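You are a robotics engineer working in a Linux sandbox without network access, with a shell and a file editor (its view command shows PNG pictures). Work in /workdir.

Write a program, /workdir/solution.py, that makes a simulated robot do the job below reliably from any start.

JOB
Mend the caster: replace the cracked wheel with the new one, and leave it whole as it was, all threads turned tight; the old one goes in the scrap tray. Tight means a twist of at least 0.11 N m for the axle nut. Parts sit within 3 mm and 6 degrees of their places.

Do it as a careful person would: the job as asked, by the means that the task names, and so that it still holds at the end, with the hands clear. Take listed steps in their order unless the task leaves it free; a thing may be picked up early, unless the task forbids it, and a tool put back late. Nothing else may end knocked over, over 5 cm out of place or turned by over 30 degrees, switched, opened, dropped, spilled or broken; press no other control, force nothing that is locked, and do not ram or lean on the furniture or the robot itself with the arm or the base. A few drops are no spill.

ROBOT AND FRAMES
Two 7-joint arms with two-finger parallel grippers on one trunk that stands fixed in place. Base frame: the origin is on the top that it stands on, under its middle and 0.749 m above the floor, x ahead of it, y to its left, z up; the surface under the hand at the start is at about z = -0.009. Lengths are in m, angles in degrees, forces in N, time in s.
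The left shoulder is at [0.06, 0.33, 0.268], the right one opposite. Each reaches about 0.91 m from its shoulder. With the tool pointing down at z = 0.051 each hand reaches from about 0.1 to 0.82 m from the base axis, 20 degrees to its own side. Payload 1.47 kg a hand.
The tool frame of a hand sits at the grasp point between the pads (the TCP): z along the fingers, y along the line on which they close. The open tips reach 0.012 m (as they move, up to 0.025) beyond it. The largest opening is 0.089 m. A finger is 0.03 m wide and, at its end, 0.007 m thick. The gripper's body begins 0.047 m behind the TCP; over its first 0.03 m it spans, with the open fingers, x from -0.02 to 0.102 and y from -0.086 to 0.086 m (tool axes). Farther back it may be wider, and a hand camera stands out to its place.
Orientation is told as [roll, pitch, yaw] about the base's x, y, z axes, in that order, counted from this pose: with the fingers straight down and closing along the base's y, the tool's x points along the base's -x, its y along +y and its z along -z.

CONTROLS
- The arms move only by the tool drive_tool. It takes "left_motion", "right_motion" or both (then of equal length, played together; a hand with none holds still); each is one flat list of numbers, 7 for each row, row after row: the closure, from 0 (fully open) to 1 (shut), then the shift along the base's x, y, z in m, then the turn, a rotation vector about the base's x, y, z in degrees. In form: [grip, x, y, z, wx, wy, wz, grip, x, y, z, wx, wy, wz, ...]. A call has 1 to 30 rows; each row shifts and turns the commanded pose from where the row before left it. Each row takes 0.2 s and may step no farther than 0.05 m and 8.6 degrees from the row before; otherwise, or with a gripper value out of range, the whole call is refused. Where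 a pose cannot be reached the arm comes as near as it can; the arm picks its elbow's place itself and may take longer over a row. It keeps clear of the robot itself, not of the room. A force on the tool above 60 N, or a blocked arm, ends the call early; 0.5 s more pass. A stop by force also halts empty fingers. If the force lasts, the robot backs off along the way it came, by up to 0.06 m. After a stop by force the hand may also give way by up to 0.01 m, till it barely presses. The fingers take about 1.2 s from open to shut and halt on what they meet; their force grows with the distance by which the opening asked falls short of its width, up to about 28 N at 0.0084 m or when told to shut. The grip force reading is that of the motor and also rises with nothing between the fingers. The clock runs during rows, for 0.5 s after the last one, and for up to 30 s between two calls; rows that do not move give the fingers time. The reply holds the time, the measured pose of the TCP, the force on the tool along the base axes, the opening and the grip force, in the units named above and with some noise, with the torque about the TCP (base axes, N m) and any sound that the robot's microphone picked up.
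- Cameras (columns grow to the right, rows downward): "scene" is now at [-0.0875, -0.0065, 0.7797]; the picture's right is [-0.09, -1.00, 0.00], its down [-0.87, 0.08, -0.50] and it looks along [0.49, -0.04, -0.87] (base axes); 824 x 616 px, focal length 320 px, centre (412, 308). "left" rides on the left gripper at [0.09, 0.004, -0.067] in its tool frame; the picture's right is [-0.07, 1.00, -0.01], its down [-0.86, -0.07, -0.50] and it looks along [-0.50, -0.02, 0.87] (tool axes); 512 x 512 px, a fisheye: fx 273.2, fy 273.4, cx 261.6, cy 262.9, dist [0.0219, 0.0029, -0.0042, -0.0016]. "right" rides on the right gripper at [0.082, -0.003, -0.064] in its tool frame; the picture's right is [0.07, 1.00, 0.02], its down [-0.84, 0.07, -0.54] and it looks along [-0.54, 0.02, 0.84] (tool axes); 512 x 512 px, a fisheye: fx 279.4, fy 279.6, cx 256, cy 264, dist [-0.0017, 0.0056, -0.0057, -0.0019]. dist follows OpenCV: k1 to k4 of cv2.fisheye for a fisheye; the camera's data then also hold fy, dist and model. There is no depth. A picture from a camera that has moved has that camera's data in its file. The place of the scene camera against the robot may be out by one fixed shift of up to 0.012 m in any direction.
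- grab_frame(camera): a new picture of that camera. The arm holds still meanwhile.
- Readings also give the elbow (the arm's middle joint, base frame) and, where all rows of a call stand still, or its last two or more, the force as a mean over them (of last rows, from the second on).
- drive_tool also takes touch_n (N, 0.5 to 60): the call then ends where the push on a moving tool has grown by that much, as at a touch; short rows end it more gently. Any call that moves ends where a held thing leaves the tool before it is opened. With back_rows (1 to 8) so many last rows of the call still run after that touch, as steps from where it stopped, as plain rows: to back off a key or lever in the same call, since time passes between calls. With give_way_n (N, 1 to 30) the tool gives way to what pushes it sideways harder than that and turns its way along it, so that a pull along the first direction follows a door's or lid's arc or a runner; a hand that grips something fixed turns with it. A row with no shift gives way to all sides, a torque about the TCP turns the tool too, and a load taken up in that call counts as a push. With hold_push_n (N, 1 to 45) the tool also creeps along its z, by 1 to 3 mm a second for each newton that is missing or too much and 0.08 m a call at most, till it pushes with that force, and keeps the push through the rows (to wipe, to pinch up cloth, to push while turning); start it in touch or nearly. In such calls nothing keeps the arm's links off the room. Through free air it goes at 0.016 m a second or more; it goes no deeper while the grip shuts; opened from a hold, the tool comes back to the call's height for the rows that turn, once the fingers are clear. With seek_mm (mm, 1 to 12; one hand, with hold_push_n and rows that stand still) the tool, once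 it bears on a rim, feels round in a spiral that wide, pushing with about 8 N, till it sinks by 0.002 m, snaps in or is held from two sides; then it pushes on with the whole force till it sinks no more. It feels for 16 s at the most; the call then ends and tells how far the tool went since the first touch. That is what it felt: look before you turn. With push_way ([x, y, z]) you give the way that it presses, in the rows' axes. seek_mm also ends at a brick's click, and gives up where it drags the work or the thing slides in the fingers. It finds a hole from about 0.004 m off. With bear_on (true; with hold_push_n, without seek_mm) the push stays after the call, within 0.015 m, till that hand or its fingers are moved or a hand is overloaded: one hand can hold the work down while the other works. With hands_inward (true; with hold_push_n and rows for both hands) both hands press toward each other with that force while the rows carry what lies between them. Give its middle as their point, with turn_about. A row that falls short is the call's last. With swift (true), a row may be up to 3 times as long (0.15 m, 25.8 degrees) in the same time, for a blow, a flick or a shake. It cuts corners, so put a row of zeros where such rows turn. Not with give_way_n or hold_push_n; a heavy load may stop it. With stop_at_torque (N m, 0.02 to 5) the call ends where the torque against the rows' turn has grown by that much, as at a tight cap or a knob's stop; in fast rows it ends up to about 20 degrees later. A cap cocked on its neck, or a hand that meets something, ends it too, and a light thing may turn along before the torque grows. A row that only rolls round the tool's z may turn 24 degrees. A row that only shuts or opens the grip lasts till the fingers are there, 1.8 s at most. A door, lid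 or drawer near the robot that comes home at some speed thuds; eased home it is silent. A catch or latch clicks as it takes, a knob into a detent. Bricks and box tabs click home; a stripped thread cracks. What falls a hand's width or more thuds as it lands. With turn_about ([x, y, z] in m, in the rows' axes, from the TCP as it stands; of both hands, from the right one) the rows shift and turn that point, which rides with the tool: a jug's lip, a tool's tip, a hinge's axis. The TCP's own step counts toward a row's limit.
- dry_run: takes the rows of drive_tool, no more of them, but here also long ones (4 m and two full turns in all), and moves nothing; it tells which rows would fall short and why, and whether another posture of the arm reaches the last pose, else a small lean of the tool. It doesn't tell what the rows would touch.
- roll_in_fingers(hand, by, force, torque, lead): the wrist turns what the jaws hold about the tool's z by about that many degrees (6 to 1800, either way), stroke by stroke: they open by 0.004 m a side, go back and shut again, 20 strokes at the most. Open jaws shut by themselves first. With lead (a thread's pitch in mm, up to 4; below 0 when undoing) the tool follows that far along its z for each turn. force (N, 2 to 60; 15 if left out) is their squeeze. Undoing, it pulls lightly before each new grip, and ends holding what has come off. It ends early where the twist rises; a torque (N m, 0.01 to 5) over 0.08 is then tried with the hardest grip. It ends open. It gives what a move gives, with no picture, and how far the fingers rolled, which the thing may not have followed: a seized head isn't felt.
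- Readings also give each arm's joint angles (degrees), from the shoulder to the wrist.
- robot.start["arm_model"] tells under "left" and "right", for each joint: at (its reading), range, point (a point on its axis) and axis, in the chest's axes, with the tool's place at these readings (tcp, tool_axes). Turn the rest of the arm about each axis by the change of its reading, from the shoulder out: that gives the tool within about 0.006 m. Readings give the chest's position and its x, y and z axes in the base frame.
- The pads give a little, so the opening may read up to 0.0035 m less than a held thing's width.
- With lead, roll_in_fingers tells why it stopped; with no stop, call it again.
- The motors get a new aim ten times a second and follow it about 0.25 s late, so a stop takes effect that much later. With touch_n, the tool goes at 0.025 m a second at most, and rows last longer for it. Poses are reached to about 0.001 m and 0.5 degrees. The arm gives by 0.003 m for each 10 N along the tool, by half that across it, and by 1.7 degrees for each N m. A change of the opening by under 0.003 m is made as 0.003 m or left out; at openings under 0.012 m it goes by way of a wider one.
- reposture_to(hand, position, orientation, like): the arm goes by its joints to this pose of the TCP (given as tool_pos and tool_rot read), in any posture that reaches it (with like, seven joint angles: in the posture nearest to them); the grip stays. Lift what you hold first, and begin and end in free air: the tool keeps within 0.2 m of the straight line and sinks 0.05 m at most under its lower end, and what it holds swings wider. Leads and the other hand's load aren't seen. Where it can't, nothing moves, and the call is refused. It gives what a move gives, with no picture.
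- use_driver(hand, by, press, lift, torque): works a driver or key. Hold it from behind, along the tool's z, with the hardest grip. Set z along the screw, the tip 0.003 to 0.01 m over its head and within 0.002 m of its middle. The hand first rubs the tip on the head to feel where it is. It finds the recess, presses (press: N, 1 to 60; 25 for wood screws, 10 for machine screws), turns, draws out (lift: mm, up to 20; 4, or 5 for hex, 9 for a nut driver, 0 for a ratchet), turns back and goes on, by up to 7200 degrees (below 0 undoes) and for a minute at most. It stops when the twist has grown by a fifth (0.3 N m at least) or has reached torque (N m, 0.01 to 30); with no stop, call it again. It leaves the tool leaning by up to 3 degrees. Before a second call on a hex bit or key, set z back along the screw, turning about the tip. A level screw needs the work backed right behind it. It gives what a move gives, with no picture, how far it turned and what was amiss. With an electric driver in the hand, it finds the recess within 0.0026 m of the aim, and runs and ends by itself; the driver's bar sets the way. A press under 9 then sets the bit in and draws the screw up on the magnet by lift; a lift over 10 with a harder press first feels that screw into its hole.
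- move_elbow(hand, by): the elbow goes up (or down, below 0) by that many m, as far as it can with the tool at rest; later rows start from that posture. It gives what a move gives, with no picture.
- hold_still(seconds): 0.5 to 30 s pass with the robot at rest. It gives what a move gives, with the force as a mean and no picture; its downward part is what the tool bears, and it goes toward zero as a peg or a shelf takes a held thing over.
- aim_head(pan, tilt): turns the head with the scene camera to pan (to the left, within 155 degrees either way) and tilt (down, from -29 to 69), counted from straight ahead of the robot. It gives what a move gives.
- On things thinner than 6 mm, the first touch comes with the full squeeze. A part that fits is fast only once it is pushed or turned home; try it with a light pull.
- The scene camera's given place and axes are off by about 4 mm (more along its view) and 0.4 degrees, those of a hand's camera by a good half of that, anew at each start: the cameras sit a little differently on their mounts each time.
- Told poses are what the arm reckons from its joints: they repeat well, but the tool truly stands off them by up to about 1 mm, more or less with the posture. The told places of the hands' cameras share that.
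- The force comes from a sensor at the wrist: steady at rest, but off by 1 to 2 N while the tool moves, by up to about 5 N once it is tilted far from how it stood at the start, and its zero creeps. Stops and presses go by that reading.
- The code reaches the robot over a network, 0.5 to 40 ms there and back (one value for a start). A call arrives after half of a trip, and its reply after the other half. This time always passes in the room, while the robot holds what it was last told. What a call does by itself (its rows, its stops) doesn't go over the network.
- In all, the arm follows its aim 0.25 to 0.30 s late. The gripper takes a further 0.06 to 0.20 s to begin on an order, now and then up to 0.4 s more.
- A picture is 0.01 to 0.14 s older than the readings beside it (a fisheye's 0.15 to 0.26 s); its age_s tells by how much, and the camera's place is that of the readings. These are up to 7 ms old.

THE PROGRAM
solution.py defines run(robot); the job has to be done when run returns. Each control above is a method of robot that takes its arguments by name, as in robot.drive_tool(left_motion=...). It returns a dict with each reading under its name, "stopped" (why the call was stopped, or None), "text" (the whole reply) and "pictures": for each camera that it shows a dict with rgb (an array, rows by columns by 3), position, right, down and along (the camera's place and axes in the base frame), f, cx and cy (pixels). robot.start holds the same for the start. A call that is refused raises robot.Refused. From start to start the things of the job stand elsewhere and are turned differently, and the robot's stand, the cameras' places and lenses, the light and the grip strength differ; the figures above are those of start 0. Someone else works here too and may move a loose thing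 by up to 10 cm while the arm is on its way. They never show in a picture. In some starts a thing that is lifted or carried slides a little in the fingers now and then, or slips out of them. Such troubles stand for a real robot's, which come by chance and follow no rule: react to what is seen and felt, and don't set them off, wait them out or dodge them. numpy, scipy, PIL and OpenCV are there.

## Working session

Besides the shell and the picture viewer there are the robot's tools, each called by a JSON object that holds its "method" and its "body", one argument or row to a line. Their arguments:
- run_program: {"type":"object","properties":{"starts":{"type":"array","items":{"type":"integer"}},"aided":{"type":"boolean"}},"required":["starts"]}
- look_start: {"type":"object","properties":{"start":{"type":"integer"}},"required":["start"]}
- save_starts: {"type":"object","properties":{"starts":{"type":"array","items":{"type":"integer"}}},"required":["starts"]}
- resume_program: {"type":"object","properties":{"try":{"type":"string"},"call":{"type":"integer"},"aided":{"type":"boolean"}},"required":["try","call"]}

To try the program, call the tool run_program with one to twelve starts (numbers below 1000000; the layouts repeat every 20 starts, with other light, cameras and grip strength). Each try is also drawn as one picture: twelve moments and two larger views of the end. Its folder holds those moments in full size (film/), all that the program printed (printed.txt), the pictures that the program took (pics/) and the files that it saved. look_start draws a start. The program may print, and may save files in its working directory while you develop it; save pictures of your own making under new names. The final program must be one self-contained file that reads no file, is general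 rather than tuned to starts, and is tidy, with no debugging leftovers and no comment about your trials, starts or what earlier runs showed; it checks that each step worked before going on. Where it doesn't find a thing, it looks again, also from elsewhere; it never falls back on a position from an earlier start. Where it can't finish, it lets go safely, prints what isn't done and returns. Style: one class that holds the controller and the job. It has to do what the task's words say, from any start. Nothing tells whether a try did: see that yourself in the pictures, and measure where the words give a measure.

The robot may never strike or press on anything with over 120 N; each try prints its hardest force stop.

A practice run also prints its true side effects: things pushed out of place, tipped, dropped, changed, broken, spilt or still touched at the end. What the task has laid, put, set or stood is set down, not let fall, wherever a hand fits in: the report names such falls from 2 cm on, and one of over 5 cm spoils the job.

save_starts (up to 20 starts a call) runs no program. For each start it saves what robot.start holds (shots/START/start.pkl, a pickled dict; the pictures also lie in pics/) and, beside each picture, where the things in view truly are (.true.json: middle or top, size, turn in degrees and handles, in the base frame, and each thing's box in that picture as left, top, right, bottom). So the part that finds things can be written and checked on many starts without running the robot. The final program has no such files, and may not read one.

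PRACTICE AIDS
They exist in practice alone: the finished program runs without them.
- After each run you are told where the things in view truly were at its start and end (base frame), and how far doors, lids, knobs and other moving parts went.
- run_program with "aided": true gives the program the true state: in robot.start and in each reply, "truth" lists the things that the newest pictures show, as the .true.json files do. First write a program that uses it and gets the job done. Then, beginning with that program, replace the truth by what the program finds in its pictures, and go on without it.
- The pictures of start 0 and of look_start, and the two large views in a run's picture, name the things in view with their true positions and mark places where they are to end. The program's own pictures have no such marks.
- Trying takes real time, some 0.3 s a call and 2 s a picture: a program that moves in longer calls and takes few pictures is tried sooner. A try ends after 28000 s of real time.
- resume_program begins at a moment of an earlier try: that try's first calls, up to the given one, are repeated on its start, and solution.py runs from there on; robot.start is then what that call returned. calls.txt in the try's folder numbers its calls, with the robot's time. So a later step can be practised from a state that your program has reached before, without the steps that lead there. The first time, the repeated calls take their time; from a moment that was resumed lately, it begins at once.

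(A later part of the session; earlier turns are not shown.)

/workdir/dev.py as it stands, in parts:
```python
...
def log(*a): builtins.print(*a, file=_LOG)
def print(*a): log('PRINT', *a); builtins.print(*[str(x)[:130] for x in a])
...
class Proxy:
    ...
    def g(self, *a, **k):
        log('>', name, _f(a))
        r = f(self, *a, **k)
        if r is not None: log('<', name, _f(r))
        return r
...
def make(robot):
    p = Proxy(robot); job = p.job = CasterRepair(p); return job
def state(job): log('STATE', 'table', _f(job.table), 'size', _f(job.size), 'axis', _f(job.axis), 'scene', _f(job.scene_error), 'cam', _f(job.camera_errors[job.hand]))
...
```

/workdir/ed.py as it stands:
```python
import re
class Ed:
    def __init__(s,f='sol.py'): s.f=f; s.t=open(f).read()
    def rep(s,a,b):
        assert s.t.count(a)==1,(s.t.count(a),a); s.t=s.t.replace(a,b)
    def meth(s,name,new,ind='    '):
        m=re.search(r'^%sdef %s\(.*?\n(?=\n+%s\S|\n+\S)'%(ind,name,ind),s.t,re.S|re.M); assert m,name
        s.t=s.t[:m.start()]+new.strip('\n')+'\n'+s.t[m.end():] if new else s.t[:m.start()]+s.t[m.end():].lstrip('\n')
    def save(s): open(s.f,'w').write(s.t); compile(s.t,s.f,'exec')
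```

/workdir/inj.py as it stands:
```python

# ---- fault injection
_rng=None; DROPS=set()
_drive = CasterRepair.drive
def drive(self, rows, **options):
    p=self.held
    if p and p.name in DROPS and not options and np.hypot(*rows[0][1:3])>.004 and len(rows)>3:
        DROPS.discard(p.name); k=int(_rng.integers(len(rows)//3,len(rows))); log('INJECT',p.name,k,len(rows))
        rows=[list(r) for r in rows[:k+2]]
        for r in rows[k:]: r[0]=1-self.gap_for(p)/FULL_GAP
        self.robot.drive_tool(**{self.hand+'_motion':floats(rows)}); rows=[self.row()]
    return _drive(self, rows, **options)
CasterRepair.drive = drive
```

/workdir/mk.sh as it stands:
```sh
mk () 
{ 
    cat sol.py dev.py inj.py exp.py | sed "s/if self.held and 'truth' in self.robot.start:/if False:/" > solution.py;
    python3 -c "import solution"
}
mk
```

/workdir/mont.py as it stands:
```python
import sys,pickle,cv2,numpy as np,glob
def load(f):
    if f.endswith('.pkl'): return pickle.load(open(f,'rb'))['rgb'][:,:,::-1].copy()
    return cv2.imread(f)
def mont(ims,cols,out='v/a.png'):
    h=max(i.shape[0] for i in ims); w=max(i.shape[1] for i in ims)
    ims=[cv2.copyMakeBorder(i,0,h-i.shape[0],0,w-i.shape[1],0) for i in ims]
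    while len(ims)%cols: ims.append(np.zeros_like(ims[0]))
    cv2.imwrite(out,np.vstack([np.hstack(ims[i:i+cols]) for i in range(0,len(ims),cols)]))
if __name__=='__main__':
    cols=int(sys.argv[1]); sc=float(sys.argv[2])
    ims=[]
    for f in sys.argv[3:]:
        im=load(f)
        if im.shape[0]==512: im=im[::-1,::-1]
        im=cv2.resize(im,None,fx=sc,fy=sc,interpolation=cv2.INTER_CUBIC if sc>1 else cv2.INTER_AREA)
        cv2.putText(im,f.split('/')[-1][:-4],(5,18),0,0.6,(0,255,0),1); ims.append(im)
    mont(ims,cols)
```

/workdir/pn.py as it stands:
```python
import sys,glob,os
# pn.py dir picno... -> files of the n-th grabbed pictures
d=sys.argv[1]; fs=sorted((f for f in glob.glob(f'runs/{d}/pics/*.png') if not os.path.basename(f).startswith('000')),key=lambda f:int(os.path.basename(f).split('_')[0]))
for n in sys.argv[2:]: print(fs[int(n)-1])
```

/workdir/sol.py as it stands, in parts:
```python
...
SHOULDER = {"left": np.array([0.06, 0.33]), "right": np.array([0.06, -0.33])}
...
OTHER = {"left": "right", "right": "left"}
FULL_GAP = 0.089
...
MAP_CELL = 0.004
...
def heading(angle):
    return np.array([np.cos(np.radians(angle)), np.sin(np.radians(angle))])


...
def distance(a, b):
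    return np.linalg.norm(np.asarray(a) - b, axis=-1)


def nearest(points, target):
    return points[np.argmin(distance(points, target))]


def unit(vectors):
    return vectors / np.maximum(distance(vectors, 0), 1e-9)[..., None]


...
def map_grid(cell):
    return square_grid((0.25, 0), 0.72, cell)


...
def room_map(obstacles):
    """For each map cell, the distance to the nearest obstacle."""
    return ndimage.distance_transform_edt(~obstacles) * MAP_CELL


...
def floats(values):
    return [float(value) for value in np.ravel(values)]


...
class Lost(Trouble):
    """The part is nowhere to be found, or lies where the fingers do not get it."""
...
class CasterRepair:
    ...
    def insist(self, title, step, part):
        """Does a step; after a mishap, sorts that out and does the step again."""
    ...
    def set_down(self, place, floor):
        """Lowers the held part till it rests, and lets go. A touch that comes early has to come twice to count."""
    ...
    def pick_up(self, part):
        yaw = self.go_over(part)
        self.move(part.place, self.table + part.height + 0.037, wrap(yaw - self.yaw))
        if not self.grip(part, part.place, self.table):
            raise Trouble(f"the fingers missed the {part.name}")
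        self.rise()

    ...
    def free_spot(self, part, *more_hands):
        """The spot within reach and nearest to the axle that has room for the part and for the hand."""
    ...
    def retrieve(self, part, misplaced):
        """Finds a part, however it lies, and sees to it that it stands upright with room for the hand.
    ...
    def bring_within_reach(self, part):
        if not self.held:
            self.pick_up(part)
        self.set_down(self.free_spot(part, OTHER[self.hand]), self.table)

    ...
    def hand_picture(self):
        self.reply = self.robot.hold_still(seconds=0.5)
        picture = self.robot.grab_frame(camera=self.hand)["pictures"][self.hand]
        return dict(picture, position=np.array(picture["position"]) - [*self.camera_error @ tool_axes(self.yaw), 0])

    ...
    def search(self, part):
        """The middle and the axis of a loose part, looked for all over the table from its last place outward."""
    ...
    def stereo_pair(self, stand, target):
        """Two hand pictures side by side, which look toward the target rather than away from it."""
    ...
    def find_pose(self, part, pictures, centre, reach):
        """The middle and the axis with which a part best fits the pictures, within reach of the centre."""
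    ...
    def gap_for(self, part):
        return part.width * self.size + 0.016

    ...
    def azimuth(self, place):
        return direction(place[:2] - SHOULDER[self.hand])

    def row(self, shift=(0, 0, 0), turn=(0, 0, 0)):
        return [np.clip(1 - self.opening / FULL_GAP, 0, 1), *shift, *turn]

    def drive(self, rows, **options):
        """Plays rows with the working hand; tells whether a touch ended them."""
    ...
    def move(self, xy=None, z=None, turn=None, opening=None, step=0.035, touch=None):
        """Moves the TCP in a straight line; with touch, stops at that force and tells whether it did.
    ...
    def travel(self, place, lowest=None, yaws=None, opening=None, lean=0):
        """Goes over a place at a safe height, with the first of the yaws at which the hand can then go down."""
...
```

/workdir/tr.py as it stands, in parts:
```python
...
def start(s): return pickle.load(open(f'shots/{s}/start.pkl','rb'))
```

{"method": "run_program", "body": {
  "starts": [360,361,362,363,364,365,366,367,368,369],
  "aided": true
}}

```text
start 360: the program ran to its end; ended at 1213 s after 603 calls; force stops 0; side effects: none; picture: runs/055_start360/film.png
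truly, at the start (base frame, m): new wheel middle [0.055, -0.145, 0.006], turned 89.0 degrees; thread guard middle [0.264, -0.085, 0.068], turned -86.0 degrees; thick washer middle [0.264, -0.085, 0.085], turned -86.0 degrees; axle nut middle [0.264, -0.085, 0.093], turned -86.0 degrees; axle cap middle [0.264, -0.085, 0.108], turned -86.0 degrees; cracked wheel middle [0.264, -0.085, 0.046], turned -86.0 degrees; scrap top [0.272, 0.121, -0.005], turned -87.0 degrees; caster leaflet middle [0.511, -0.347, 0.123], turned -80.0 degrees; scrap tray middle [0.272, 0.121, 0.009], turned -87.0 degrees; duct tape middle [0.558, 0.083, 0.014], turned -82.0 degrees; washer rest middle [0.253, -0.396, -0.002], turned -27.0 degrees
truly, at the end (base frame, m): new wheel middle [0.264, -0.085, 0.046], turned -32.0 degrees; thread guard middle [0.264, -0.085, 0.068], turned -30.0 degrees; axle spacer middle [0.264, -0.085, 0.078], turned -114.0 degrees; thick washer middle [0.265, -0.085, 0.085], turned -98.0 degrees; axle cap middle [0.264, -0.085, 0.108], turned -125.0 degrees; cracked wheel middle [0.275, 0.121, 0.01], turned -86.0 degrees; scrap top [0.272, 0.121, -0.005], turned -87.0 degrees; scrap tray middle [0.272, 0.121, 0.009], turned -87.0 degrees
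nut axle
Trying again to fit the nut: the nut slipped out of the fingers.
Trying again to fit the guard: the fingers missed the guard.
The caster is mended and the cracked wheel lies in the scrap tray.

start 361: the program ran to its end; ended at 934 s after 426 calls; force stops 0; side effects: none; picture: runs/055_start361/film.png
truly, at the start (base frame, m): new wheel middle [0.224, -0.172, 0.015], turned 164.0 degrees; thread guard middle [0.307, -0.015, 0.077], turned -94.0 degrees; thick washer middle [0.307, -0.015, 0.094], turned -94.0 degrees; axle nut middle [0.307, -0.015, 0.102], turned -94.0 degrees; axle cap middle [0.307, -0.015, 0.117], turned -94.0 degrees; cracked wheel middle [0.307, -0.015, 0.055], turned -94.0 degrees; scrap top [0.339, 0.185, 0.004], turned -94.0 degrees; scrap tray middle [0.339, 0.185, 0.018], turned -94.0 degrees; caster leaflet middle [0.522, -0.348, 0.129], turned -107.0 degrees; duct tape middle [0.631, 0.178, 0.023], turned -81.0 degrees; washer rest middle [0.267, -0.37, 0.007], turned -46.0 degrees
truly, at the end (base frame, m): new wheel middle [0.307, -0.015, 0.055], turned -151.0 degrees; thread guard middle [0.307, -0.015, 0.077], turned -93.0 degrees; axle spacer middle [0.307, -0.015, 0.087], turned -93.0 degrees; thick washer middle [0.307, -0.015, 0.094], turned -93.0 degrees; axle nut middle [0.307, -0.015, 0.102], turned -118.0 degrees; axle cap middle [0.307, -0.015, 0.117], turned -104.0 degrees; cracked wheel middle [0.334, 0.188, 0.019], turned -94.0 degrees; scrap top [0.339, 0.185, 0.004], turned -94.0 degrees; scrap tray middle [0.339, 0.185, 0.018], turned -94.0 degrees
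bearing tray
Trying again to fit the bearing: the bearing slipped out of the fingers.
The caster is mended and the cracked wheel lies in the scrap tray.

start 362: the program ran to its end; ended at 1368 s after 733 calls; force stops 0; side effects: none; picture: runs/055_start362/film.png
truly, at the start (base frame, m): 
truly, at the end (base frame, m): new wheel middle [0.222, -0.14, 0.047], turned 88.0 degrees; thread guard middle [0.222, -0.14, 0.07], turned 74.0 degrees; axle spacer middle [0.479, 0.019, -0.003], turned 102.0 degrees; thick washer middle [0.411, 0.13, -0.006], turned -84.0 degrees; axle nut middle [0.419, 0.036, -0.002], turned 49.0 degrees; axle cap middle [0.23, -0.153, 0.083], turned -93.0 degrees; cracked wheel middle [0.22, 0.11, 0.012], turned -85.0 degrees; scrap top [0.22, 0.105, -0.004], turned -81.0 degrees; scrap tray middle [0.22, 0.105, 0.01], turned -81.0 degrees
spacer axle
Trying again to fit the spacer: the spacer slipped out of the fingers.
Trying again to fit the spacer: the spacer does not stand where it was.
Trying again to fit the spacer: the spacer would not go onto the axle.
Trying again to fit the spacer: the spacer would not go onto the axle.
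Trying again to fit the spacer: a move was cut short (stopped in row 2 (left hand): the held thing left the tool; the commanded po
Stopped, because a move was cut short (stopped in row 3 (left hand): the held thing left the tool; the commanded pose is now the m

start 363: the program ran to its end; ended at 1804 s after 1105 calls; force stops 0; side effects: none; picture: runs/055_start363/film.png
truly, at the start (base frame, m): new wheel middle [-0.011, -0.178, 0.005], turned -75.0 degrees; thread guard middle [0.188, -0.118, 0.066], turned -95.0 degrees; thick washer middle [0.188, -0.118, 0.083], turned -95.0 degrees; axle nut middle [0.188, -0.118, 0.091], turned -95.0 degrees; axle cap middle [0.188, -0.118, 0.105], turned -95.0 degrees; cracked wheel middle [0.188, -0.118, 0.045], turned -95.0 degrees; scrap top [0.237, 0.103, -0.006], turned -88.0 degrees; caster leaflet middle [0.402, -0.433, 0.115], turned -80.0 degrees; scrap tray middle [0.237, 0.103, 0.008], turned -88.0 degrees; duct tape middle [0.514, 0.047, 0.015], turned -123.0 degrees
truly, at the end (base frame, m): new wheel middle [0.189, -0.117, 0.045], turned 91.0 degrees; wheel bearing middle [0.188, -0.117, 0.061], turned -103.0 degrees; thread guard middle [0.466, -0.096, -0.004], turned -80.0 degrees; axle spacer middle [0.418, -0.036, -0.005], turned -125.0 degrees; thick washer middle [0.166, -0.139, 0.05], turned 18.0 degrees; axle nut middle [0.387, -0.087, -0.005], turned 61.0 degrees; axle cap middle [0.359, -0.035, -0.002], turned -101.0 degrees; cracked wheel middle [0.239, 0.108, 0.01], turned -95.0 degrees; scrap top [0.237, 0.103, -0.006], turned -88.0 degrees
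washer axle
Trying again to fit the washer: the washer slipped out of the fingers.
Trying again to fit the washer: the washer is nowhere to be seen.
Trying again to fit the washer: the left arm does not reach [ 0.17 -0.14].
Trying again to bring the washer within reach: the washer does not stand where it was.
Trying again to bring the washer within reach: a move was cut short (stopped in row 4 (right hand): the held thing left the tool; 
Trying again to bring the washer within reach: the right arm does not reach [ 0.16 -0.14].
Trying again to bring the washer within reach: the right arm does not reach [ 0.16 -0.14].
Trying again to bring the washer within reach: the right arm does not reach [ 0.17 -0.14].
Trying again to fit the washer: the right arm does not reach [ 0.17 -0.14].
Trying again to bring the washer within reach: the washer does not stand where it was.
Trying again to bring the washer within reach: a move was cut short (stopped in row 4 (right hand): the held thing left the tool; 
Trying again to bring the washer within reach: the right arm does not reach [ 0.17 -0.14].
Trying again to bring the washer within reach: the right arm does not reach [ 0.17 -0.14].
Trying again to bring the washer within reach: the right arm does not reach [ 0.17 -0.14].
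Trying again to fit the washer: the right arm does not reach [ 0.17 -0.14].
Trying again to bring the washer within reach: the washer does not stand where it was.
Trying again to bring the washer within reach: a move was cut short (stopped in row 4 (right hand): the held thing left the tool; 
Trying again to bring the washer within reach: the right arm does not reach [ 0.17 -0.14].
Trying again to bring the washer within reach: the right arm does not reach [ 0.17 -0.14].
Trying again to bring the washer within reach: the right arm does not reach [ 0.17 -0.14].
Stopped, because the right arm does not reach [ 0.17 -0.14]. Not done: fit the washer; fit the nut; fit the cap; see that the crac

start 364: the program ran to its end; ended at 1624 s after 868 calls; force stops 0; side effects: none; picture: runs/055_start364/film.png
truly, at the start (base frame, m): new wheel middle [0.18, -0.182, 0.014], turned -93.0 degrees; thread guard middle [0.286, -0.129, 0.073], turned -95.0 degrees; thick washer middle [0.286, -0.129, 0.089], turned -95.0 degrees; axle nut middle [0.286, -0.129, 0.097], turned -95.0 degrees; axle cap middle [0.286, -0.129, 0.111], turned -95.0 degrees; cracked wheel middle [0.286, -0.129, 0.052], turned -95.0 degrees; scrap top [0.332, 0.077, 0.003], turned -87.0 degrees; scrap tray middle [0.332, 0.077, 0.015], turned -87.0 degrees; caster leaflet middle [0.469, -0.465, 0.133], turned -93.0 degrees; duct tape middle [0.596, 0.052, 0.025], turned -145.0 degrees; washer rest middle [0.218, -0.467, 0.007], turned -45.0 degrees; rubber mallet middle [0.6, 0.345, 0.028], turned -106.0 degrees
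truly, at the end (base frame, m): new wheel middle [0.286, -0.129, 0.052], turned 11.0 degrees; thread guard middle [0.287, -0.129, 0.073], turned -146.0 degrees; axle spacer middle [0.286, -0.129, 0.083], turned -96.0 degrees; thick washer middle [0.286, -0.129, 0.089], turned -97.0 degrees; axle nut middle [0.286, -0.129, 0.097], turned 148.0 degrees; axle cap middle [0.286, -0.129, 0.111], turned -90.0 degrees; cracked wheel middle [0.328, 0.081, 0.018], turned -95.0 degrees; scrap top [0.332, 0.077, 0.003], turned -87.0 degrees; scrap tray middle [0.332, 0.077, 0.016], turned -87.0 degrees
nut axle
Trying again to fit the nut: the nut slipped out of the fingers.
Trying again to fit the nut: the nut is nowhere to be seen.
Trying again to fit the nut: the left arm does not reach [ 0.29 -0.16].
Trying again to bring the nut within reach: the nut does not stand where it was.
Trying again to bring the nut within reach: a move was cut short (stopped in row 4 (right hand): the held thing left the tool; the
The caster is mended and the cracked wheel lies in the scrap tray.

start 365: the program ran to its end; ended at 2386 s after 1105 calls; force stops 0; side effects: none; picture: runs/055_start365/film.png
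truly, at the start (base frame, m): new wheel middle [0.261, -0.319, 0.008], turned -22.0 degrees; thread guard middle [0.256, -0.128, 0.068], turned -87.0 degrees; thick washer middle [0.256, -0.128, 0.084], turned -87.0 degrees; axle nut middle [0.256, -0.128, 0.092], turned -87.0 degrees; axle cap middle [0.256, -0.128, 0.107], turned -87.0 degrees; cracked wheel middle [0.256, -0.128, 0.047], turned -87.0 degrees; scrap top [0.272, 0.103, -0.003], turned -89.0 degrees; scrap tray middle [0.272, 0.103, 0.01], turned -89.0 degrees; duct tape middle [0.542, 0.068, 0.018], turned -119.0 degrees; caster leaflet middle [0.565, -0.347, 0.123], turned -90.0 degrees; rubber mallet middle [0.51, 0.379, 0.02], turned -130.0 degrees
truly, at the end (base frame, m): new wheel middle [0.257, -0.129, 0.047], turned -82.0 degrees; thread guard middle [0.257, -0.128, 0.068], turned 146.0 degrees; thick washer middle [0.256, -0.129, 0.084], turned -87.0 degrees; axle cap middle [0.256, -0.128, 0.107], turned 162.0 degrees; cracked wheel middle [0.274, 0.105, 0.012], turned -87.0 degrees; scrap top [0.273, 0.102, -0.003], turned -89.0 degrees; scrap tray middle [0.273, 0.102, 0.01], turned -89.0 degrees
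cap axle
Trying again to fit the cap: the cap does not stand where it was.
Trying again to fit the cap: the cap slipped out of the fingers.
Trying again to take off the washer: the washer slipped out of the fingers.
Trying again to fit the cap: the cap could not be stood up again.
Trying again to fit the cap: the fingers missed the cap.
The caster is mended and the cracked wheel lies in the scrap tray.

start 366: the program ran to its end; ended at 1303 s after 702 calls; force stops 0; side effects: none; picture: runs/055_start366/film.png
truly, at the start (base frame, m): new wheel middle [0.317, -0.238, 0.011], turned 97.0 degrees; thread guard middle [0.298, -0.031, 0.074], turned -92.0 degrees; axle spacer middle [0.298, -0.031, 0.084], turned -92.0 degrees; thick washer middle [0.298, -0.031, 0.09], turned -92.0 degrees; axle nut middle [0.298, -0.031, 0.098], turned -92.0 degrees; axle cap middle [0.298, -0.031, 0.114], turned -92.0 degrees; cracked wheel middle [0.298, -0.031, 0.051], turned -92.0 degrees; scrap top [0.33, 0.196, -0.001], turned -96.0 degrees; scrap tray middle [0.33, 0.196, 0.012], turned -96.0 degrees; caster leaflet middle [0.538, -0.297, 0.124], turned -101.0 degrees; rubber mallet middle [0.631, 0.428, 0.024], turned -116.0 degrees; duct tape middle [0.63, 0.112, 0.019], turned -66.0 degrees; washer rest middle [0.325, -0.416, 0.002], turned 72.0 degrees
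truly, at the end (base frame, m): new wheel middle [0.298, -0.031, 0.051], turned 97.0 degrees; thread guard middle [0.298, -0.031, 0.074], turned 112.0 degrees; thick washer middle [0.298, -0.031, 0.09], turned -62.0 degrees; axle cap middle [0.298, -0.031, 0.114], turned -126.0 degrees; cracked wheel middle [0.329, 0.198, 0.015], turned -92.0 degrees; scrap top [0.33, 0.196, -0.001], turned -96.0 degrees; scrap tray middle [0.33, 0.196, 0.012], turned -96.0 degrees
spacer axle
Trying again to fit the spacer: the spacer slipped out of the fingers.
Trying again to fit the spacer: the spacer slipped out of the fingers.
Trying again to fit the spacer: the fingers missed the spacer.
The caster is mended and the cracked wheel lies in the scrap tray.

start 367: the program ran to its end; ended at 1103 s after 464 calls; force stops 0; side effects: none; picture: runs/055_start367/film.png
truly, at the start (base frame, m): new wheel middle [0.153, -0.206, 0.006], turned -85.0 degrees; thread guard middle [0.305, -0.088, 0.067], turned -96.0 degrees; thick washer middle [0.305, -0.088, 0.083], turned -96.0 degrees; axle nut middle [0.305, -0.088, 0.091], turned -96.0 degrees; axle cap middle [0.305, -0.088, 0.106], turned -96.0 degrees; cracked wheel middle [0.305, -0.088, 0.045], turned -96.0 degrees; scrap top [0.357, 0.129, -0.005], turned -109.0 degrees; scrap tray middle [0.357, 0.129, 0.008], turned -109.0 degrees; caster leaflet middle [0.537, -0.314, 0.125], turned -96.0 degrees; rubber mallet middle [0.645, 0.349, 0.02], turned -132.0 degrees; duct tape middle [0.641, 0.044, 0.016], turned 86.0 degrees
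truly, at the end (base frame, m): new wheel middle [0.305, -0.087, 0.045], turned 155.0 degrees; thread guard middle [0.304, -0.088, 0.067], turned -96.0 degrees; axle spacer middle [0.304, -0.088, 0.077], turned -96.0 degrees; thick washer middle [0.305, -0.088, 0.083], turned -95.0 degrees; axle cap middle [0.305, -0.088, 0.106], turned -125.0 degrees; cracked wheel middle [0.36, 0.13, 0.01], turned -96.0 degrees; scrap top [0.357, 0.129, -0.005], turned -109.0 degrees; scrap tray middle [0.357, 0.129, 0.008], turned -109.0 degrees
cap new
Trying again to take off the cap: the cap slipped out of the fingers.
The caster is mended and the cracked wheel lies in the scrap tray.

start 368: the program ran to its end; ended at 1386 s after 667 calls; force stops 1, the hardest at 60 N; side effects: none; picture: runs/055_start368/film.png
truly, at the start (base frame, m): new wheel middle [0.327, -0.329, 0.01], turned 86.0 degrees; thread guard middle [0.295, -0.138, 0.07], turned -85.0 degrees; thick washer middle [0.295, -0.138, 0.086], turned -85.0 degrees; axle cap middle [0.295, -0.138, 0.109], turned -85.0 degrees; cracked wheel middle [0.295, -0.138, 0.048], turned -85.0 degrees; scrap top [0.303, 0.092, -0.002], turned -88.0 degrees; scrap tray middle [0.303, 0.092, 0.011], turned -88.0 degrees; caster leaflet middle [0.601, -0.358, 0.134], turned -85.0 degrees
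truly, at the end (base frame, m): new wheel middle [0.296, -0.138, 0.048], turned 82.0 degrees; thread guard middle [0.295, -0.138, 0.07], turned 5.0 degrees; thick washer middle [0.295, -0.138, 0.086], turned -85.0 degrees; axle cap middle [0.295, -0.138, 0.109], turned -96.0 degrees; cracked wheel middle [0.305, 0.097, 0.013], turned -85.0 degrees; scrap top [0.303, 0.092, -0.002], turned -87.0 degrees
nut new
Trying again to take off the nut: the nut slipped out of the fingers.
Trying again to take off the nut: a move was cut short (stopped in row 1 (right hand): the force on the tool passed its limit at 6
The caster is mended and the cracked wheel lies in the scrap tray.

start 369: the program ran to its end; ended at 496 s after 247 calls; force stops 0; side effects: none; picture: runs/055_start369/film.png
truly, at the start (base frame, m): new wheel middle [0.188, -0.21, 0.014], turned 163.0 degrees; thread guard middle [0.222, -0.054, 0.076], turned -96.0 degrees; thick washer middle [0.222, -0.054, 0.093], turned -96.0 degrees; axle nut middle [0.222, -0.054, 0.101], turned -96.0 degrees; axle cap middle [0.222, -0.054, 0.116], turned -96.0 degrees; cracked wheel middle [0.222, -0.054, 0.054], turned -96.0 degrees; scrap top [0.271, 0.154, 0.003], turned -95.0 degrees; caster leaflet middle [0.475, -0.322, 0.141], turned -103.0 degrees; scrap tray middle [0.271, 0.154, 0.016], turned -95.0 degrees; duct tape middle [0.569, 0.078, 0.025], turned -111.0 degrees; rubber mallet middle [0.569, 0.355, 0.027], turned -70.0 degrees; washer rest middle [0.208, -0.403, 0.006], turned 113.0 degrees
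truly, at the end (base frame, m): new wheel middle [0.188, -0.21, 0.014], turned 163.0 degrees; thread guard middle [0.222, -0.054, 0.076], turned -96.0 degrees; thick washer middle [0.222, -0.054, 0.093], turned -96.0 degrees; axle nut middle [0.157, -0.223, 0.023], turned -109.0 degrees; axle cap middle [0.458, 0.237, 0.006], turned -125.0 degrees; cracked wheel middle [0.222, -0.054, 0.054], turned -96.0 degrees; scrap top [0.271, 0.154, 0.003], turned -95.0 degrees; scrap tray middle [0.271, 0.154, 0.016], turned -95.0 degrees
nut new
Trying again to take off the nut: the nut slipped out of the fingers.
Trying again to take off the nut: the left arm does not reach [ 0.16 -0.22].
Trying again to take off the nut: the left arm does not reach [ 0.16 -0.22].
Trying again to take off the nut: the left arm does not reach [ 0.16 -0.22].
Trying again to take off the nut: the left arm does not reach [ 0.16 -0.22].
Stopped, because the left arm does not reach [ 0.16 -0.22]. Not done: take off the nut; take off the washer; take off the spacer;
```

```bash
cd /workdir && awk '/INJECT/{on=1} on' runs/055_start362/log.txt | grep -vE "^    #.*(drive|hold_|pic )" | grep -vE "^[<>] (match|free_spot)" | cut -c1-140 | head -60; grep -n "T axle cap" runs/055_start362/log.txt | head
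```

```text
INJECT spacer
PRINT Trying again to fit the spacer: the spacer slipped out of the fingers.
> recover (spacer,the spacer slipped out of the fingers)
> grip (spacer,[0.2222, -0.1396],0.0758)
< grip False
> retrieve (spacer)
> search (spacer)
      T axle spacer [0.195, -0.119, 0.056] yaw -84.0 tilt 0 [0.051, 0.06]
> find_pose (spacer,(pic,pic),[0.1935, -0.1187],0.1400)
< find_pose ([0.1905, -0.1185, 0.0526],[0.3858, 0.0845, 0.9187])
> find_pose (spacer,(pic,pic),[0.1905, -0.1185],0.0200)
< find_pose ([0.1906, -0.1189, 0.0518],[0.3508, 0.0681, 0.934])
< search ([0.1906, -0.1189, 0.0518],[0.3508, 0.0681, 0.934])
> take_off (cap)
> take_off (nut)
> take_off (washer)
> take_off (spacer)
> take_off (guard)
> grip (guard,[0.2222, -0.1396],0.0643)
< grip True
> park (guard)
> set_down ([0.366, 0.288],-0.0072)
> close_look (guard)
      T thread guard [0.367, 0.288, -0.002] yaw -175.0 tilt 0 [-0.008, 0.004]
< close_look ([0.3675, 0.2872],109.6000)
> search (spacer)
> find_pose (spacer,(pic,pic),[0.1906, -0.1189],0.1400)
< find_pose ([0.1901, -0.1199, 0.0508],[0.3127, 0.2121, 0.9259])
> find_pose (spacer,(pic,pic),[0.1901, -0.1199],0.0200)
< find_pose ([0.1906, -0.1195, 0.0516],[0.2478, 0.1286, 0.9602])
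< search ([0.1906, -0.1195, 0.0516],[0.2478, 0.1286, 0.9602])
> grip_stray (spacer,[0.1906, -0.1195, 0.0516],[0.2478, 0.1286, 0.9602],())
< grip_stray -53.3152
> stand_up (spacer,-53.3152)
      T axle spacer [0.178, -0.112, 0.147] yaw -91.0 tilt 45 [0.135, 0.159]
< stand_up [-0.0, 0.0, 1.0]
> search (spacer)
      T axle spacer [0.464, -0.022, 0.001] yaw -93.0 tilt 90 [-0.011, 0.014]
> find_pose (spacer,(pic,pic),[0.4659, -0.0138],0.1400)
< find_pose ([0.4614, -0.0229, 0.0022],[-0.9957, 0.0421, 0.0824])
> find_pose (spacer,(pic,pic),[0.4614, -0.0229],0.0200)
< find_pose ([0.4614, -0.0235, 0.0021],[-0.9952, 0.0742, 0.0638])
< search ([0.4614, -0.0235, 0.0021],[-0.9952, 0.0742, 0.0638])
> grip_stray (spacer,[0.4614, -0.0235, 0.0021],[-0.9952, 0.0742, 0.0638],())
< grip_stray 86.3433
> stand_up (spacer,86.3433)
      T axle spacer [0.464, -0.024, 0.146] yaw -94.0 tilt 90 [0.134, 0.159]
< stand_up [-0.1038, 0.5444, -0.8324]
> search (spacer)
      T axle spacer [0.479, 0.019, -0.003] yaw 102.0 tilt 180 [-0.008, 0.001]
> find_pose (spacer,(pic,pic),[0.4651, -0.0086],0.1400)
< find_pose ([0.4766, 0.0178, -0.0023],[0.0025, 0.0607, 0.9982])
> find_pose (spacer,(pic,pic),[0.4766, 0.0178],0.0200)
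> find_pose (spacer,(pic,pic),[0.59, -0.124],0.1400)
< find_pose ([0.4772, 0.017, -0.0026],[0.0015, 0.029, 0.9996])
> find_pose (spacer,(pic,pic),[0.4772, 0.017],0.0200)
> find_pose (spacer,(pic,pic),[0.298, -0.04],0.1400)
< find_pose ([0.3178, -0.0202, -0.0022],[-0.0556, -0.0491, 0.9972])
> find_pose (spacer,(pic,pic),[0.3178, -0.0202],0.0200)
< find_pose ([0.3173, -0.0204, -0.0025],[-0.0162, -0.0279, 0.9995])
14:      T axle cap [0.222, -0.14, 0.109] yaw -85.0 tilt 0 [0.102, 0.117]
73:      T axle cap [0.394, -0.024, 0.0] yaw -40.0 tilt 0 [-0.008, 0.008]
109:      T axle cap [0.321, -0.017, 0.0] yaw -40.0 tilt 0 [-0.008, 0.008]
720:      T axle cap [0.318, -0.018, 0.147] yaw -39.0 tilt 0 [0.14, 0.155]
734:      T axle cap [0.467, -0.013, 0.0] yaw -39.0 tilt 0 [-0.008, 0.008]
762:      T axle cap [0.467, -0.014, 0.145] yaw -39.0 tilt 0 [0.138, 0.153]
777:      T axle cap [0.39, 0.213, 0.0] yaw -158.0 tilt 180 [-0.008, 0.008]
841:      T axle cap [0.457, -0.02, 0.0] yaw 91.0 tilt 180 [-0.008, 0.008]
```

```bash
cd /workdir && for s in 363 364 369; do echo == $s; awk '/INJECT/{on=1} on' runs/055_start$s/log.txt | grep -E "dry|PRINT" | cut -c1-330 | awk '/PRINT/{print; next} {a[n++]=$0} /does not reach/{}' | head -3;  awk '/> grip_stray/{on=1} on' runs/055_start$s/log.txt | grep -E "dry|grip_stray" | head -4 | cut -c1-400; done; awk '/bring the washer within reach: the washer does not/{on=1} on' runs/055_start363/log.txt | head -14 | cut -c1-260
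```

```text
== 363
PRINT Trying again to fit the washer: the washer slipped out of the fingers.
PRINT Trying again to fit the washer: the washer is nowhere to be seen.
PRINT Trying again to fit the washer: the left arm does not reach [ 0.17 -0.14].
> grip_stray (washer,[0.1599, -0.1419, 0.054],[0.395, 0.5145, 0.7611],())
    #585 dry [0.0, 0.023, -0.085, 0.0, 0.0, 0.0, 28.708, 0.0, 0.0, 0.0, -0.069, 29.468, -34.009, 0.0, 0.0, 0.0, 0.0, -0.02, 0.0, 0.0, 0.0] left hand would fall short: row 2, 3 (row 2: the arm would meet the other arm; short by 0.017 m and 11.0 degrees; no clear posture reaches the last pose from he
    #586 dry [0.0, 0.0, 0.0, 0.0, 0.0, 0.0, 28.708, 0.0, 0.023, -0.085, 0.0, 0.0, 0.0, 0.0, 0.0, 0.0, 0.0, -0.069, 29.468, -34.009, 0.0, 0.0, 0.0, 0.0, -0.02, 0.0, 0.0, 0.0] left hand would fall short: row 3, 4 (row 3: the arm would meet the other arm; short by 0.017 m and 11.0 degrees; no clear posture reaches the last pose from he
    #587 dry [0.0, 0.023, -0.085, 0.0, 0.0, 0.0, 0.0, 0.0, 0.0, 0.0, 0.0, 0.0, 0.0, 28.708, 0.0, 0.0, 0.0, -0.069, 29.468, -34.009, 0.0, 0.0, 0.0, 0.0, -0.02, 0.0, 0.0, 0.0] left hand would fall short: row 3, 4 (row 3: the arm would meet the other arm; short by 0.017 m and 11.0 degrees; no clear posture reaches the last pose from he
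== 364
PRINT Trying again to fit the nut: the nut slipped out of the fingers.
PRINT Trying again to fit the nut: the nut is nowhere to be seen.
PRINT Trying again to fit the nut: the left arm does not reach [ 0.29 -0.16].
> grip_stray (nut,[0.2928, -0.157, 0.0618],[-0.0606, 0.9961, 0.0643],())
    #597 dry [0.0, 0.038, -0.081, 0.0, 0.0, 0.0, 77.697, 0.0, 0.0, 0.0, -0.07, 43.72, 10.656, 0.0, 0.0, 0.0, 0.0, -0.02, 0.0, 0.0, 0.0] left hand would fall short: row 2, 3 (row 2: the arm is stretched; short by 0.005 m and 3.0 degrees; no clear posture reaches the last pose from here; it does w
    #598 dry [0.0, 0.0, 0.0, 0.0, 0.0, 0.0, 77.697, 0.0, 0.038, -0.081, 0.0, 0.0, 0.0, 0.0, 0.0, 0.0, 0.0, -0.07, 43.72, 10.656, 0.0, 0.0, 0.0, 0.0, -0.02, 0.0, 0.0, 0.0] left hand would fall short: row 3, 4 (row 3: the arm is stretched; short by 0.005 m and 3.0 degrees; no clear posture reaches the last pose from here; it does w
    #599 dry [0.0, 0.038, -0.081, 0.0, 0.0, 0.0, 0.0, 0.0, 0.0, 0.0, 0.0, 0.0, 0.0, 77.697, 0.0, 0.0, 0.0, -0.07, 43.72, 10.656, 0.0, 0.0, 0.0, 0.0, -0.02, 0.0, 0.0, 0.0] left hand would fall short: row 3, 4 (row 3: the arm is stretched; short by 0.005 m and 3.0 degrees; no clear posture reaches the last pose from here; it does w
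== 369
PRINT Trying again to take off the nut: the nut slipped out of the fingers.
PRINT Trying again to take off the nut: the left arm does not reach [ 0.16 -0.22].
PRINT Trying again to take off the nut: the left arm does not reach [ 0.16 -0.22].
> grip_stray (nut,[0.1569, -0.2233, 0.029],[0.4397, 0.4099, 0.7991],())
    #85 dry [0.0, -0.012, -0.142, 0.0, 0.0, 0.0, 0.877, 0.0, 0.0, 0.0, -0.102, 12.538, -43.218, 0.0, 0.0, 0.0, 0.0, -0.02, 0.0, 0.0, 0.0] left hand would fall short: row 2, 3 (row 2: the arm would meet the other arm; short by 0.07 m and 31.0 degrees; no clear posture reaches the last pose from her
    #86 dry [0.0, 0.0, 0.0, 0.0, 0.0, 0.0, 0.877, 0.0, -0.012, -0.142, 0.0, 0.0, 0.0, 0.0, 0.0, 0.0, 0.0, -0.102, 12.538, -43.218, 0.0, 0.0, 0.0, 0.0, -0.02, 0.0, 0.0, 0.0] left hand would fall short: row 3, 4 (row 3: the arm would meet the other arm; short by 0.07 m and 31.0 degrees; no clear posture reaches the last pose from her
    #87 dry [0.0, -0.012, -0.142, 0.0, 0.0, 0.0, 0.0, 0.0, 0.0, 0.0, 0.0, 0.0, 0.0, 0.877, 0.0, 0.0, 0.0, -0.102, 12.538, -43.218, 0.0, 0.0, 0.0, 0.0, -0.02, 0.0, 0.0, 0.0] left hand would fall short: row 3, 4 (row 3: the arm would meet the other arm; short by 0.07 m and 31.0 degrees; no clear posture reaches the last pose from her
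PRINT Trying again to bring the washer within reach: the washer does not stand where it was.
> recover (washer,the washer does not stand where it was)
    #611 drive  t 1000.6 [0.1603, -0.1432, 0.0935] [0.1, 0.0, -144.7] F [0.8, 0.1, 0.9] M [-0.02, 0.1, -0.01] g 0.0324 stopped in row 4 (right hand): the held thing left the tool 
    #612 hold_  t 1002.1 [0.1603, -0.1432, 0.0934] [0.1, 0.0, -144.8] F [0.5, 0.1, 1.0] M [-0.02, 0.07, -0.01] g 0.0425  
PRINT Trying again to bring the washer within reach: a move was cut short (stopped in row 4 (right hand): the held thing left the tool; the commanded pose is now the measured one).
> recover (washer,a move was cut short (stopped in row 4 (right hand): the held thing left the tool; the commanded pose is now the measured one))
    #613 drive  t 1004.1 [0.1603, -0.1431, 0.1625] [0.0, 0.0, -144.8] F [0.7, 0.1, 0.9] M [-0.02, 0.09, -0.01] g 0.0425  
    #615 drive  t 1007.5 [0.1864, -0.1171, 0.1633] [0.0, 0.2, 106.2] F [0.6, -0.2, 0.9] M [0.02, 0.08, 0.0] g 0.0425  
> grip (washer,[0.1875, -0.1179],0.0814)
    #616 drive  t 1009.0 [0.1868, -0.1179, 0.121] [0.1, 0.2, 106.4] F [0.6, 0.2, 1.3] M [-0.04, 0.08, 0.0] g 0.0425  
    #617 drive {'touch_n': 3} t 1010.6 [0.1867, -0.1179, 0.1058] [0.1, 0.2, 106.4] F [0.9, 0.3, 1.2] M [-0.04, 0.13, 0.0] g 0.0425  
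    #618 drive  t 1012.1 [0.1879, -0.1176, 0.1061] [-0.1, 0.2, 106.3] F [4.2, 1.0, 1.1] M [0.01, 0.05, -0.01] g 0.0091  
    #619 drive  t 1013.5 [0.1867, -0.1178, 0.1059] [-0.1, 0.2, 106.3] F [0.7, 0.0, 1.0] M [0.0, 0.1, -0.01] g 0.0415  
< grip False
```

```bash
cd /workdir && grep -n -B9 -A1 "find_pose (spacer,(pic,pic),\[0.4766" runs/055_start362/log.txt | cut -c1-150; grep -B3 "find_pose (spacer,(pic,pic),\[0.4651" runs/055_start362/log.txt | grep pic | head -1
```

```text
557-    #385 pic 41 left
558-> find_pose (spacer,(pic,pic),[0.4651, -0.0086],0.1400)
559-< find_pose ([0.4766, 0.0178, -0.0023],[0.0025, 0.0607, 0.9982])
560-    #387 drive  t 775.8 [0.4785, 0.0155, 0.1657] [0.0, 0.2, -126.8] F [0.9, -0.1, 0.3] M [0.0, 0.14, 0.02] g 0.0888  
561-    #388 hold_  t 776.8 [0.4789, 0.0156, 0.1652] [0.1, 0.2, -126.7] F [1.3, 0.2, 0.2] M [-0.03, 0.2, 0.02] g 0.0888  
562-    #389 pic 42 left
563-    #391 drive  t 778.0 [0.407, 0.0699, 0.1648] [0.2, 0.2, -126.7] F [1.4, -0.1, 0.0] M [0.03, 0.22, 0.03] g 0.0888  
564-    #392 hold_  t 779.1 [0.4069, 0.0697, 0.165] [0.1, 0.2, -126.7] F [1.1, -0.1, 0.0] M [0.02, 0.17, 0.03] g 0.0888  
565-    #393 pic 43 left
566:> find_pose (spacer,(pic,pic),[0.4766, 0.0178],0.0200)
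567-    #395 drive  t 782.4 [0.5141, -0.0206, 0.1649] [0.2, 0.4, -127.8] F [1.2, 0.2, 0.2] M [-0.03, 0.19, 0.02] g 0.0888  
    #385 pic 41 left
```

```bash
cd /workdir && python3 mont.py 2 1 $(python3 pn.py 055_start362 40 41 42 43)
```

```text
(no output)
```

View /workdir/v/a.png

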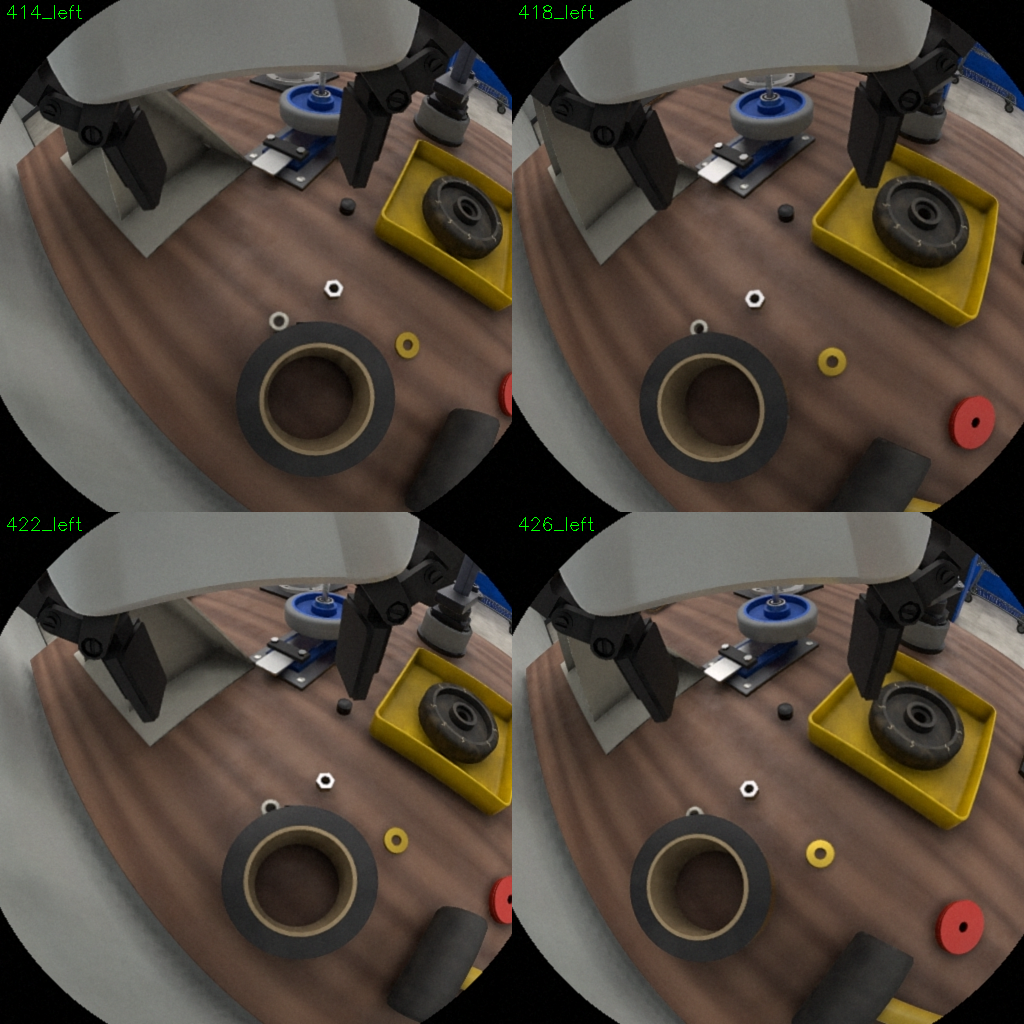

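```bash
cd /workdir && grep -B7 "passed its limit" runs/055_start368/log.txt | head -9 | cut -c1-200; cat > /tmp/e.py <<'EOF'
from ed import *
e=Ed()
e.meth('search','''    def search(self, part):
        """The middle and the axis of a loose part, looked for all over the table from its last place outward."""
        unseen = np.vstack([part.place, map_grid(MAP_CELL)[self.head_room > 0.02]])
        while len(unseen):
            centre = nearest(unseen, part.place)
            unseen = unseen[distance(unseen, centre) > 0.17]
            try:
                glimpse, _ = self.look_around(part, centre, 0.14)
                return self.look_around(part, glimpse[:2], 0.02)
            except (NotSeen, OutOfReach):
                continue
        raise Lost(f"the {part.name} is nowhere to be seen")

    def look_around(self, part, centre, reach):
        """The pose of a part within reach of the centre; where one side doesn't show it, the other side may."""
        grid = map_grid(MAP_CELL)
        stands = grid[(self.head_room > 0.12) & (abs(distance(grid, SHOULDER[self.hand]) - 0.49) < 0.2)
                      & (distance(grid, 0) > 0.19) & (distance(grid, SHOULDER[OTHER[self.hand]]) > 0.21)]
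        stand = nearest(stands, centre)
        sideways = [self.azimuth(stand) - 90, self.azimuth(stand) + 90]
        facing_first = sorted(sideways, key=lambda yaw: heading(yaw) @ (stand - centre) > 0.03)
        try:
            return self.find_pose(part, self.stereo_pair(stand, facing_first), centre, reach)
        except NotSeen:
            if distance(stand, centre) > 0.03:
                raise
        return self.find_pose(part, self.stereo_pair(stand, [self.yaw + 180]), centre, reach)
''')
e.meth('stereo_pair','''    def stereo_pair(self, stand, yaws):
        """Two hand pictures side by side."""
        self.travel(stand, yaws=yaws, opening=FULL_GAP)
        first = self.hand_picture()
        self.travel(stand + 0.09 * unit(SHOULDER[self.hand] - stand), yaws=[self.yaw])
        return first, self.hand_picture()
''')
e.meth('bring_within_reach','''    def bring_within_reach(self, part):
        if not self.held and not part.is_wheel:
            self.retrieve(part, misplaced=False)
        if not self.held:
            self.pick_up(part)
        self.set_down(self.free_spot(part, OTHER[self.hand]), self.table)
''')
e.save()
EOF
PYTHONPATH=. python3 /tmp/e.py; awk 'length>120{print FILENAME": "FNR}' sol.py; grep -B12 -A6 "fingers missed the guard" runs/055_start360/log.txt | head -24 | cut -c1-170; df -h /workdir | tail -1
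```

```text
> grip_stray (nut,[0.318, -0.2991, 0.0134],[-0.1063, 0.1951, 0.975],())
    #145 drive  t 403.5 [0.3235, -0.3046, 0.1669] [0.3, 0.1, 110.7] F [0.0, 0.3, 0.4] M [-0.04, 0.01, 0.01] g 0.0259  
    #146 drive  t 405.3 [0.3229, -0.3048, 0.1667] [0.4, 44.9, 111.2] F [0.8, 0.2, 0.4] M [0.02, 0.11, -0.07] g 0.0259  
    #147 drive  t 406.0 [0.3209, -0.2995, 0.1676] [0.3, 45.0, 111.2] F [0.7, 0.9, 0.6] M [-0.04, 0.1, -0.08] g 0.0259  
    #148 drive {'touch_n': 3} t 412.6 [0.3209, -0.2993, 0.077] [0.4, 44.9, 111.2] F [1.0, 0.8, 0.4] M [-0.04, 0.13, -0.11] g 0.0259  
    #149 drive {'touch_n': 3} t 415.8 [0.321, -0.2989, 0.0428] [0.4, 44.9, 111.2] F [0.4, 1.0, 0.3] M [-0.02, 0.13, -0.11] g 0.0259 stopped in row 13 (right hand): TOUCH 
    #150 drive  t 416.6 [0.321, -0.2989, 0.0429] [0.3, 44.9, 111.2] F [0.5, 1.0, 0.3] M [-0.03, 0.12, -0.11] g 0.0259  
    #151 drive  t 418.1 [0.3208, -0.2992, 0.0477] [0.7, 45.4, 111.1] F [-0.8, 1.5, 3.9] M [-0.11, 0.12, -0.09] g 0.0 stopped in row 1 (right hand): the force on the tool passed its limit at 60 N (the 
    #152 hold_  t 419.6 [0.3207, -0.2992, 0.0477] [0.7, 45.4, 111.1] F [-0.8, 1.7, 4.0] M [-0.11, 0.12, -0.1] g 0.0  ['stops so far: 1, the hardest at 60 N']
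    #448 hold_  t 846.8 [0.4575, 0.196, 0.0851] [0.1, 0.1, -125.1] F [0.1, 0.2, 0.5] M [-0.04, 0.02, 0.01] g 0.0698  
    #449 pic 45 left
> match (pic,guard,[0.4573, 0.1964],0.0300,0.0004)
< match ([0.4569, 0.1968],0.9299)
< close_look ([0.4569, 0.1968],-125.1000)
    #450 drive  t 849.2 [0.4579, 0.197, 0.041] [0.1, 0.1, -125.1] F [0.0, -0.1, 0.5] M [0.01, 0.01, 0.01] g 0.0698  
> grip (guard,[0.4575, 0.1967],-0.0088)
    #451 drive  t 849.9 [0.4571, 0.1966, 0.0339] [0.1, 0.1, -125.1] F [0.4, 0.3, 0.6] M [-0.03, 0.06, 0.0] g 0.0698  
    #452 drive {'touch_n': 3} t 851.9 [0.4575, 0.1974, 0.0146] [0.1, 0.1, -125.1] F [0.5, 0.4, 0.1] M [-0.06, 0.08, 0.01] g 0.0698  
    #453 drive  t 853.6 [0.4574, 0.1974, 0.0151] [0.0, 0.1, -125.1] F [0.0, 0.4, 1.3] M [-0.02, 0.07, 0.0] g 0.0  
    #454 drive  t 855.3 [0.4576, 0.1974, 0.0147] [0.1, 0.1, -125.1] F [0.2, 0.0, 0.7] M [0.01, 0.04, 0.0] g 0.0698  
< grip False
PRINT Trying again to fit the guard: the fingers missed the guard.
> recover (guard,the fingers missed the guard)
> retrieve (guard)
> search (guard)
    #455 drive  t 859.6 [0.4576, 0.1974, 0.1626] [0.1, 0.0, -125.1] F [0.5, 0.4, 0.3] M [-0.06, 0.07, -0.01] g 0.0698  
    #457 drive  t 860.8 [0.4574, 0.1955, 0.1627] [0.1, 0.0, -108.9] F [0.3, 0.3, 0.2] M [-0.05, 0.06, 0.01] g 0.0889  
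    #458 hold_  t 861.8 [0.4575, 0.1968, 0.1626] [0.1, 0.0, -108.4] F [0.7, 0.2, 0.5] M [-0.02, 0.11, 0.01] g 0.0889  
    #459 pic 46 left
/dev/vda        252G  8.5G   73G  11% /
```

```bash
cd /workdir && cp exp.py exp_hollow_fit.py && cat > exp.py <<'EOF'

def run(robot):
    j=make(robot); seed=int(abs(robot.start['left_tool_pos'][0])*1e4)+int(robot.start['pictures']['scene']['rgb'].sum()%1000); rng=np.random.default_rng(seed)
    name=str(rng.choice(['cap','nut','washer','spacer','guard','bearing'])); where=str(rng.choice(['near','near','far'])); print(name,where); todo=[1]
    _park=j.park
    def park(p):
        if p.name==name and todo:
            todo.pop(); g=map_grid(MAP_CELL); room=room_map(j.clutter); d=distance(g,SHOULDER[j.hand])
            ok=(j.head_room>.11)&(distance(g,0)>.2)&(distance(g,j.axis)>.09)
            ok&=((room>.004)&(room<.02)&(d>.3)&(d<.66)) if where=='near' else ((room>.01)&(d>.68)&(d<.70)&(g[...,1]<0))
            if not ok.any(): ok=(j.head_room>.11)&(room>.01)&(d>.6)&(d<.7)
            spot=rng.choice(g[ok]); j.travel(spot); j.move(z=j.aim[2]-.03); log('INJECT',p.name)
            out=unit(spot-SHOULDER[j.hand])*.012*(where=='far')
            j.robot.drive_tool(**{j.hand+'_motion':floats([1-j.gap_for(p)/FULL_GAP,*out,0,0,0,0])}); j.drive([j.row()])
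        return _park(p)
    j.park=park
    try:
        j.insist('s',j.survey,None); j.insist('m',j.measure_caster,None)
        for p in j.upper_parts:
            j.insist('off',j.take_off,p)
            if p.name==name: break
        j.insist('pick',j.pick_up,p); j.park(p)
        print('RESULT ok',np.round(p.place,3))
    except Exception: print(traceback.format_exc()[-70:]); log(traceback.format_exc())
    state(j)
EOF
bash mk.sh
```

```text
(no output)
```

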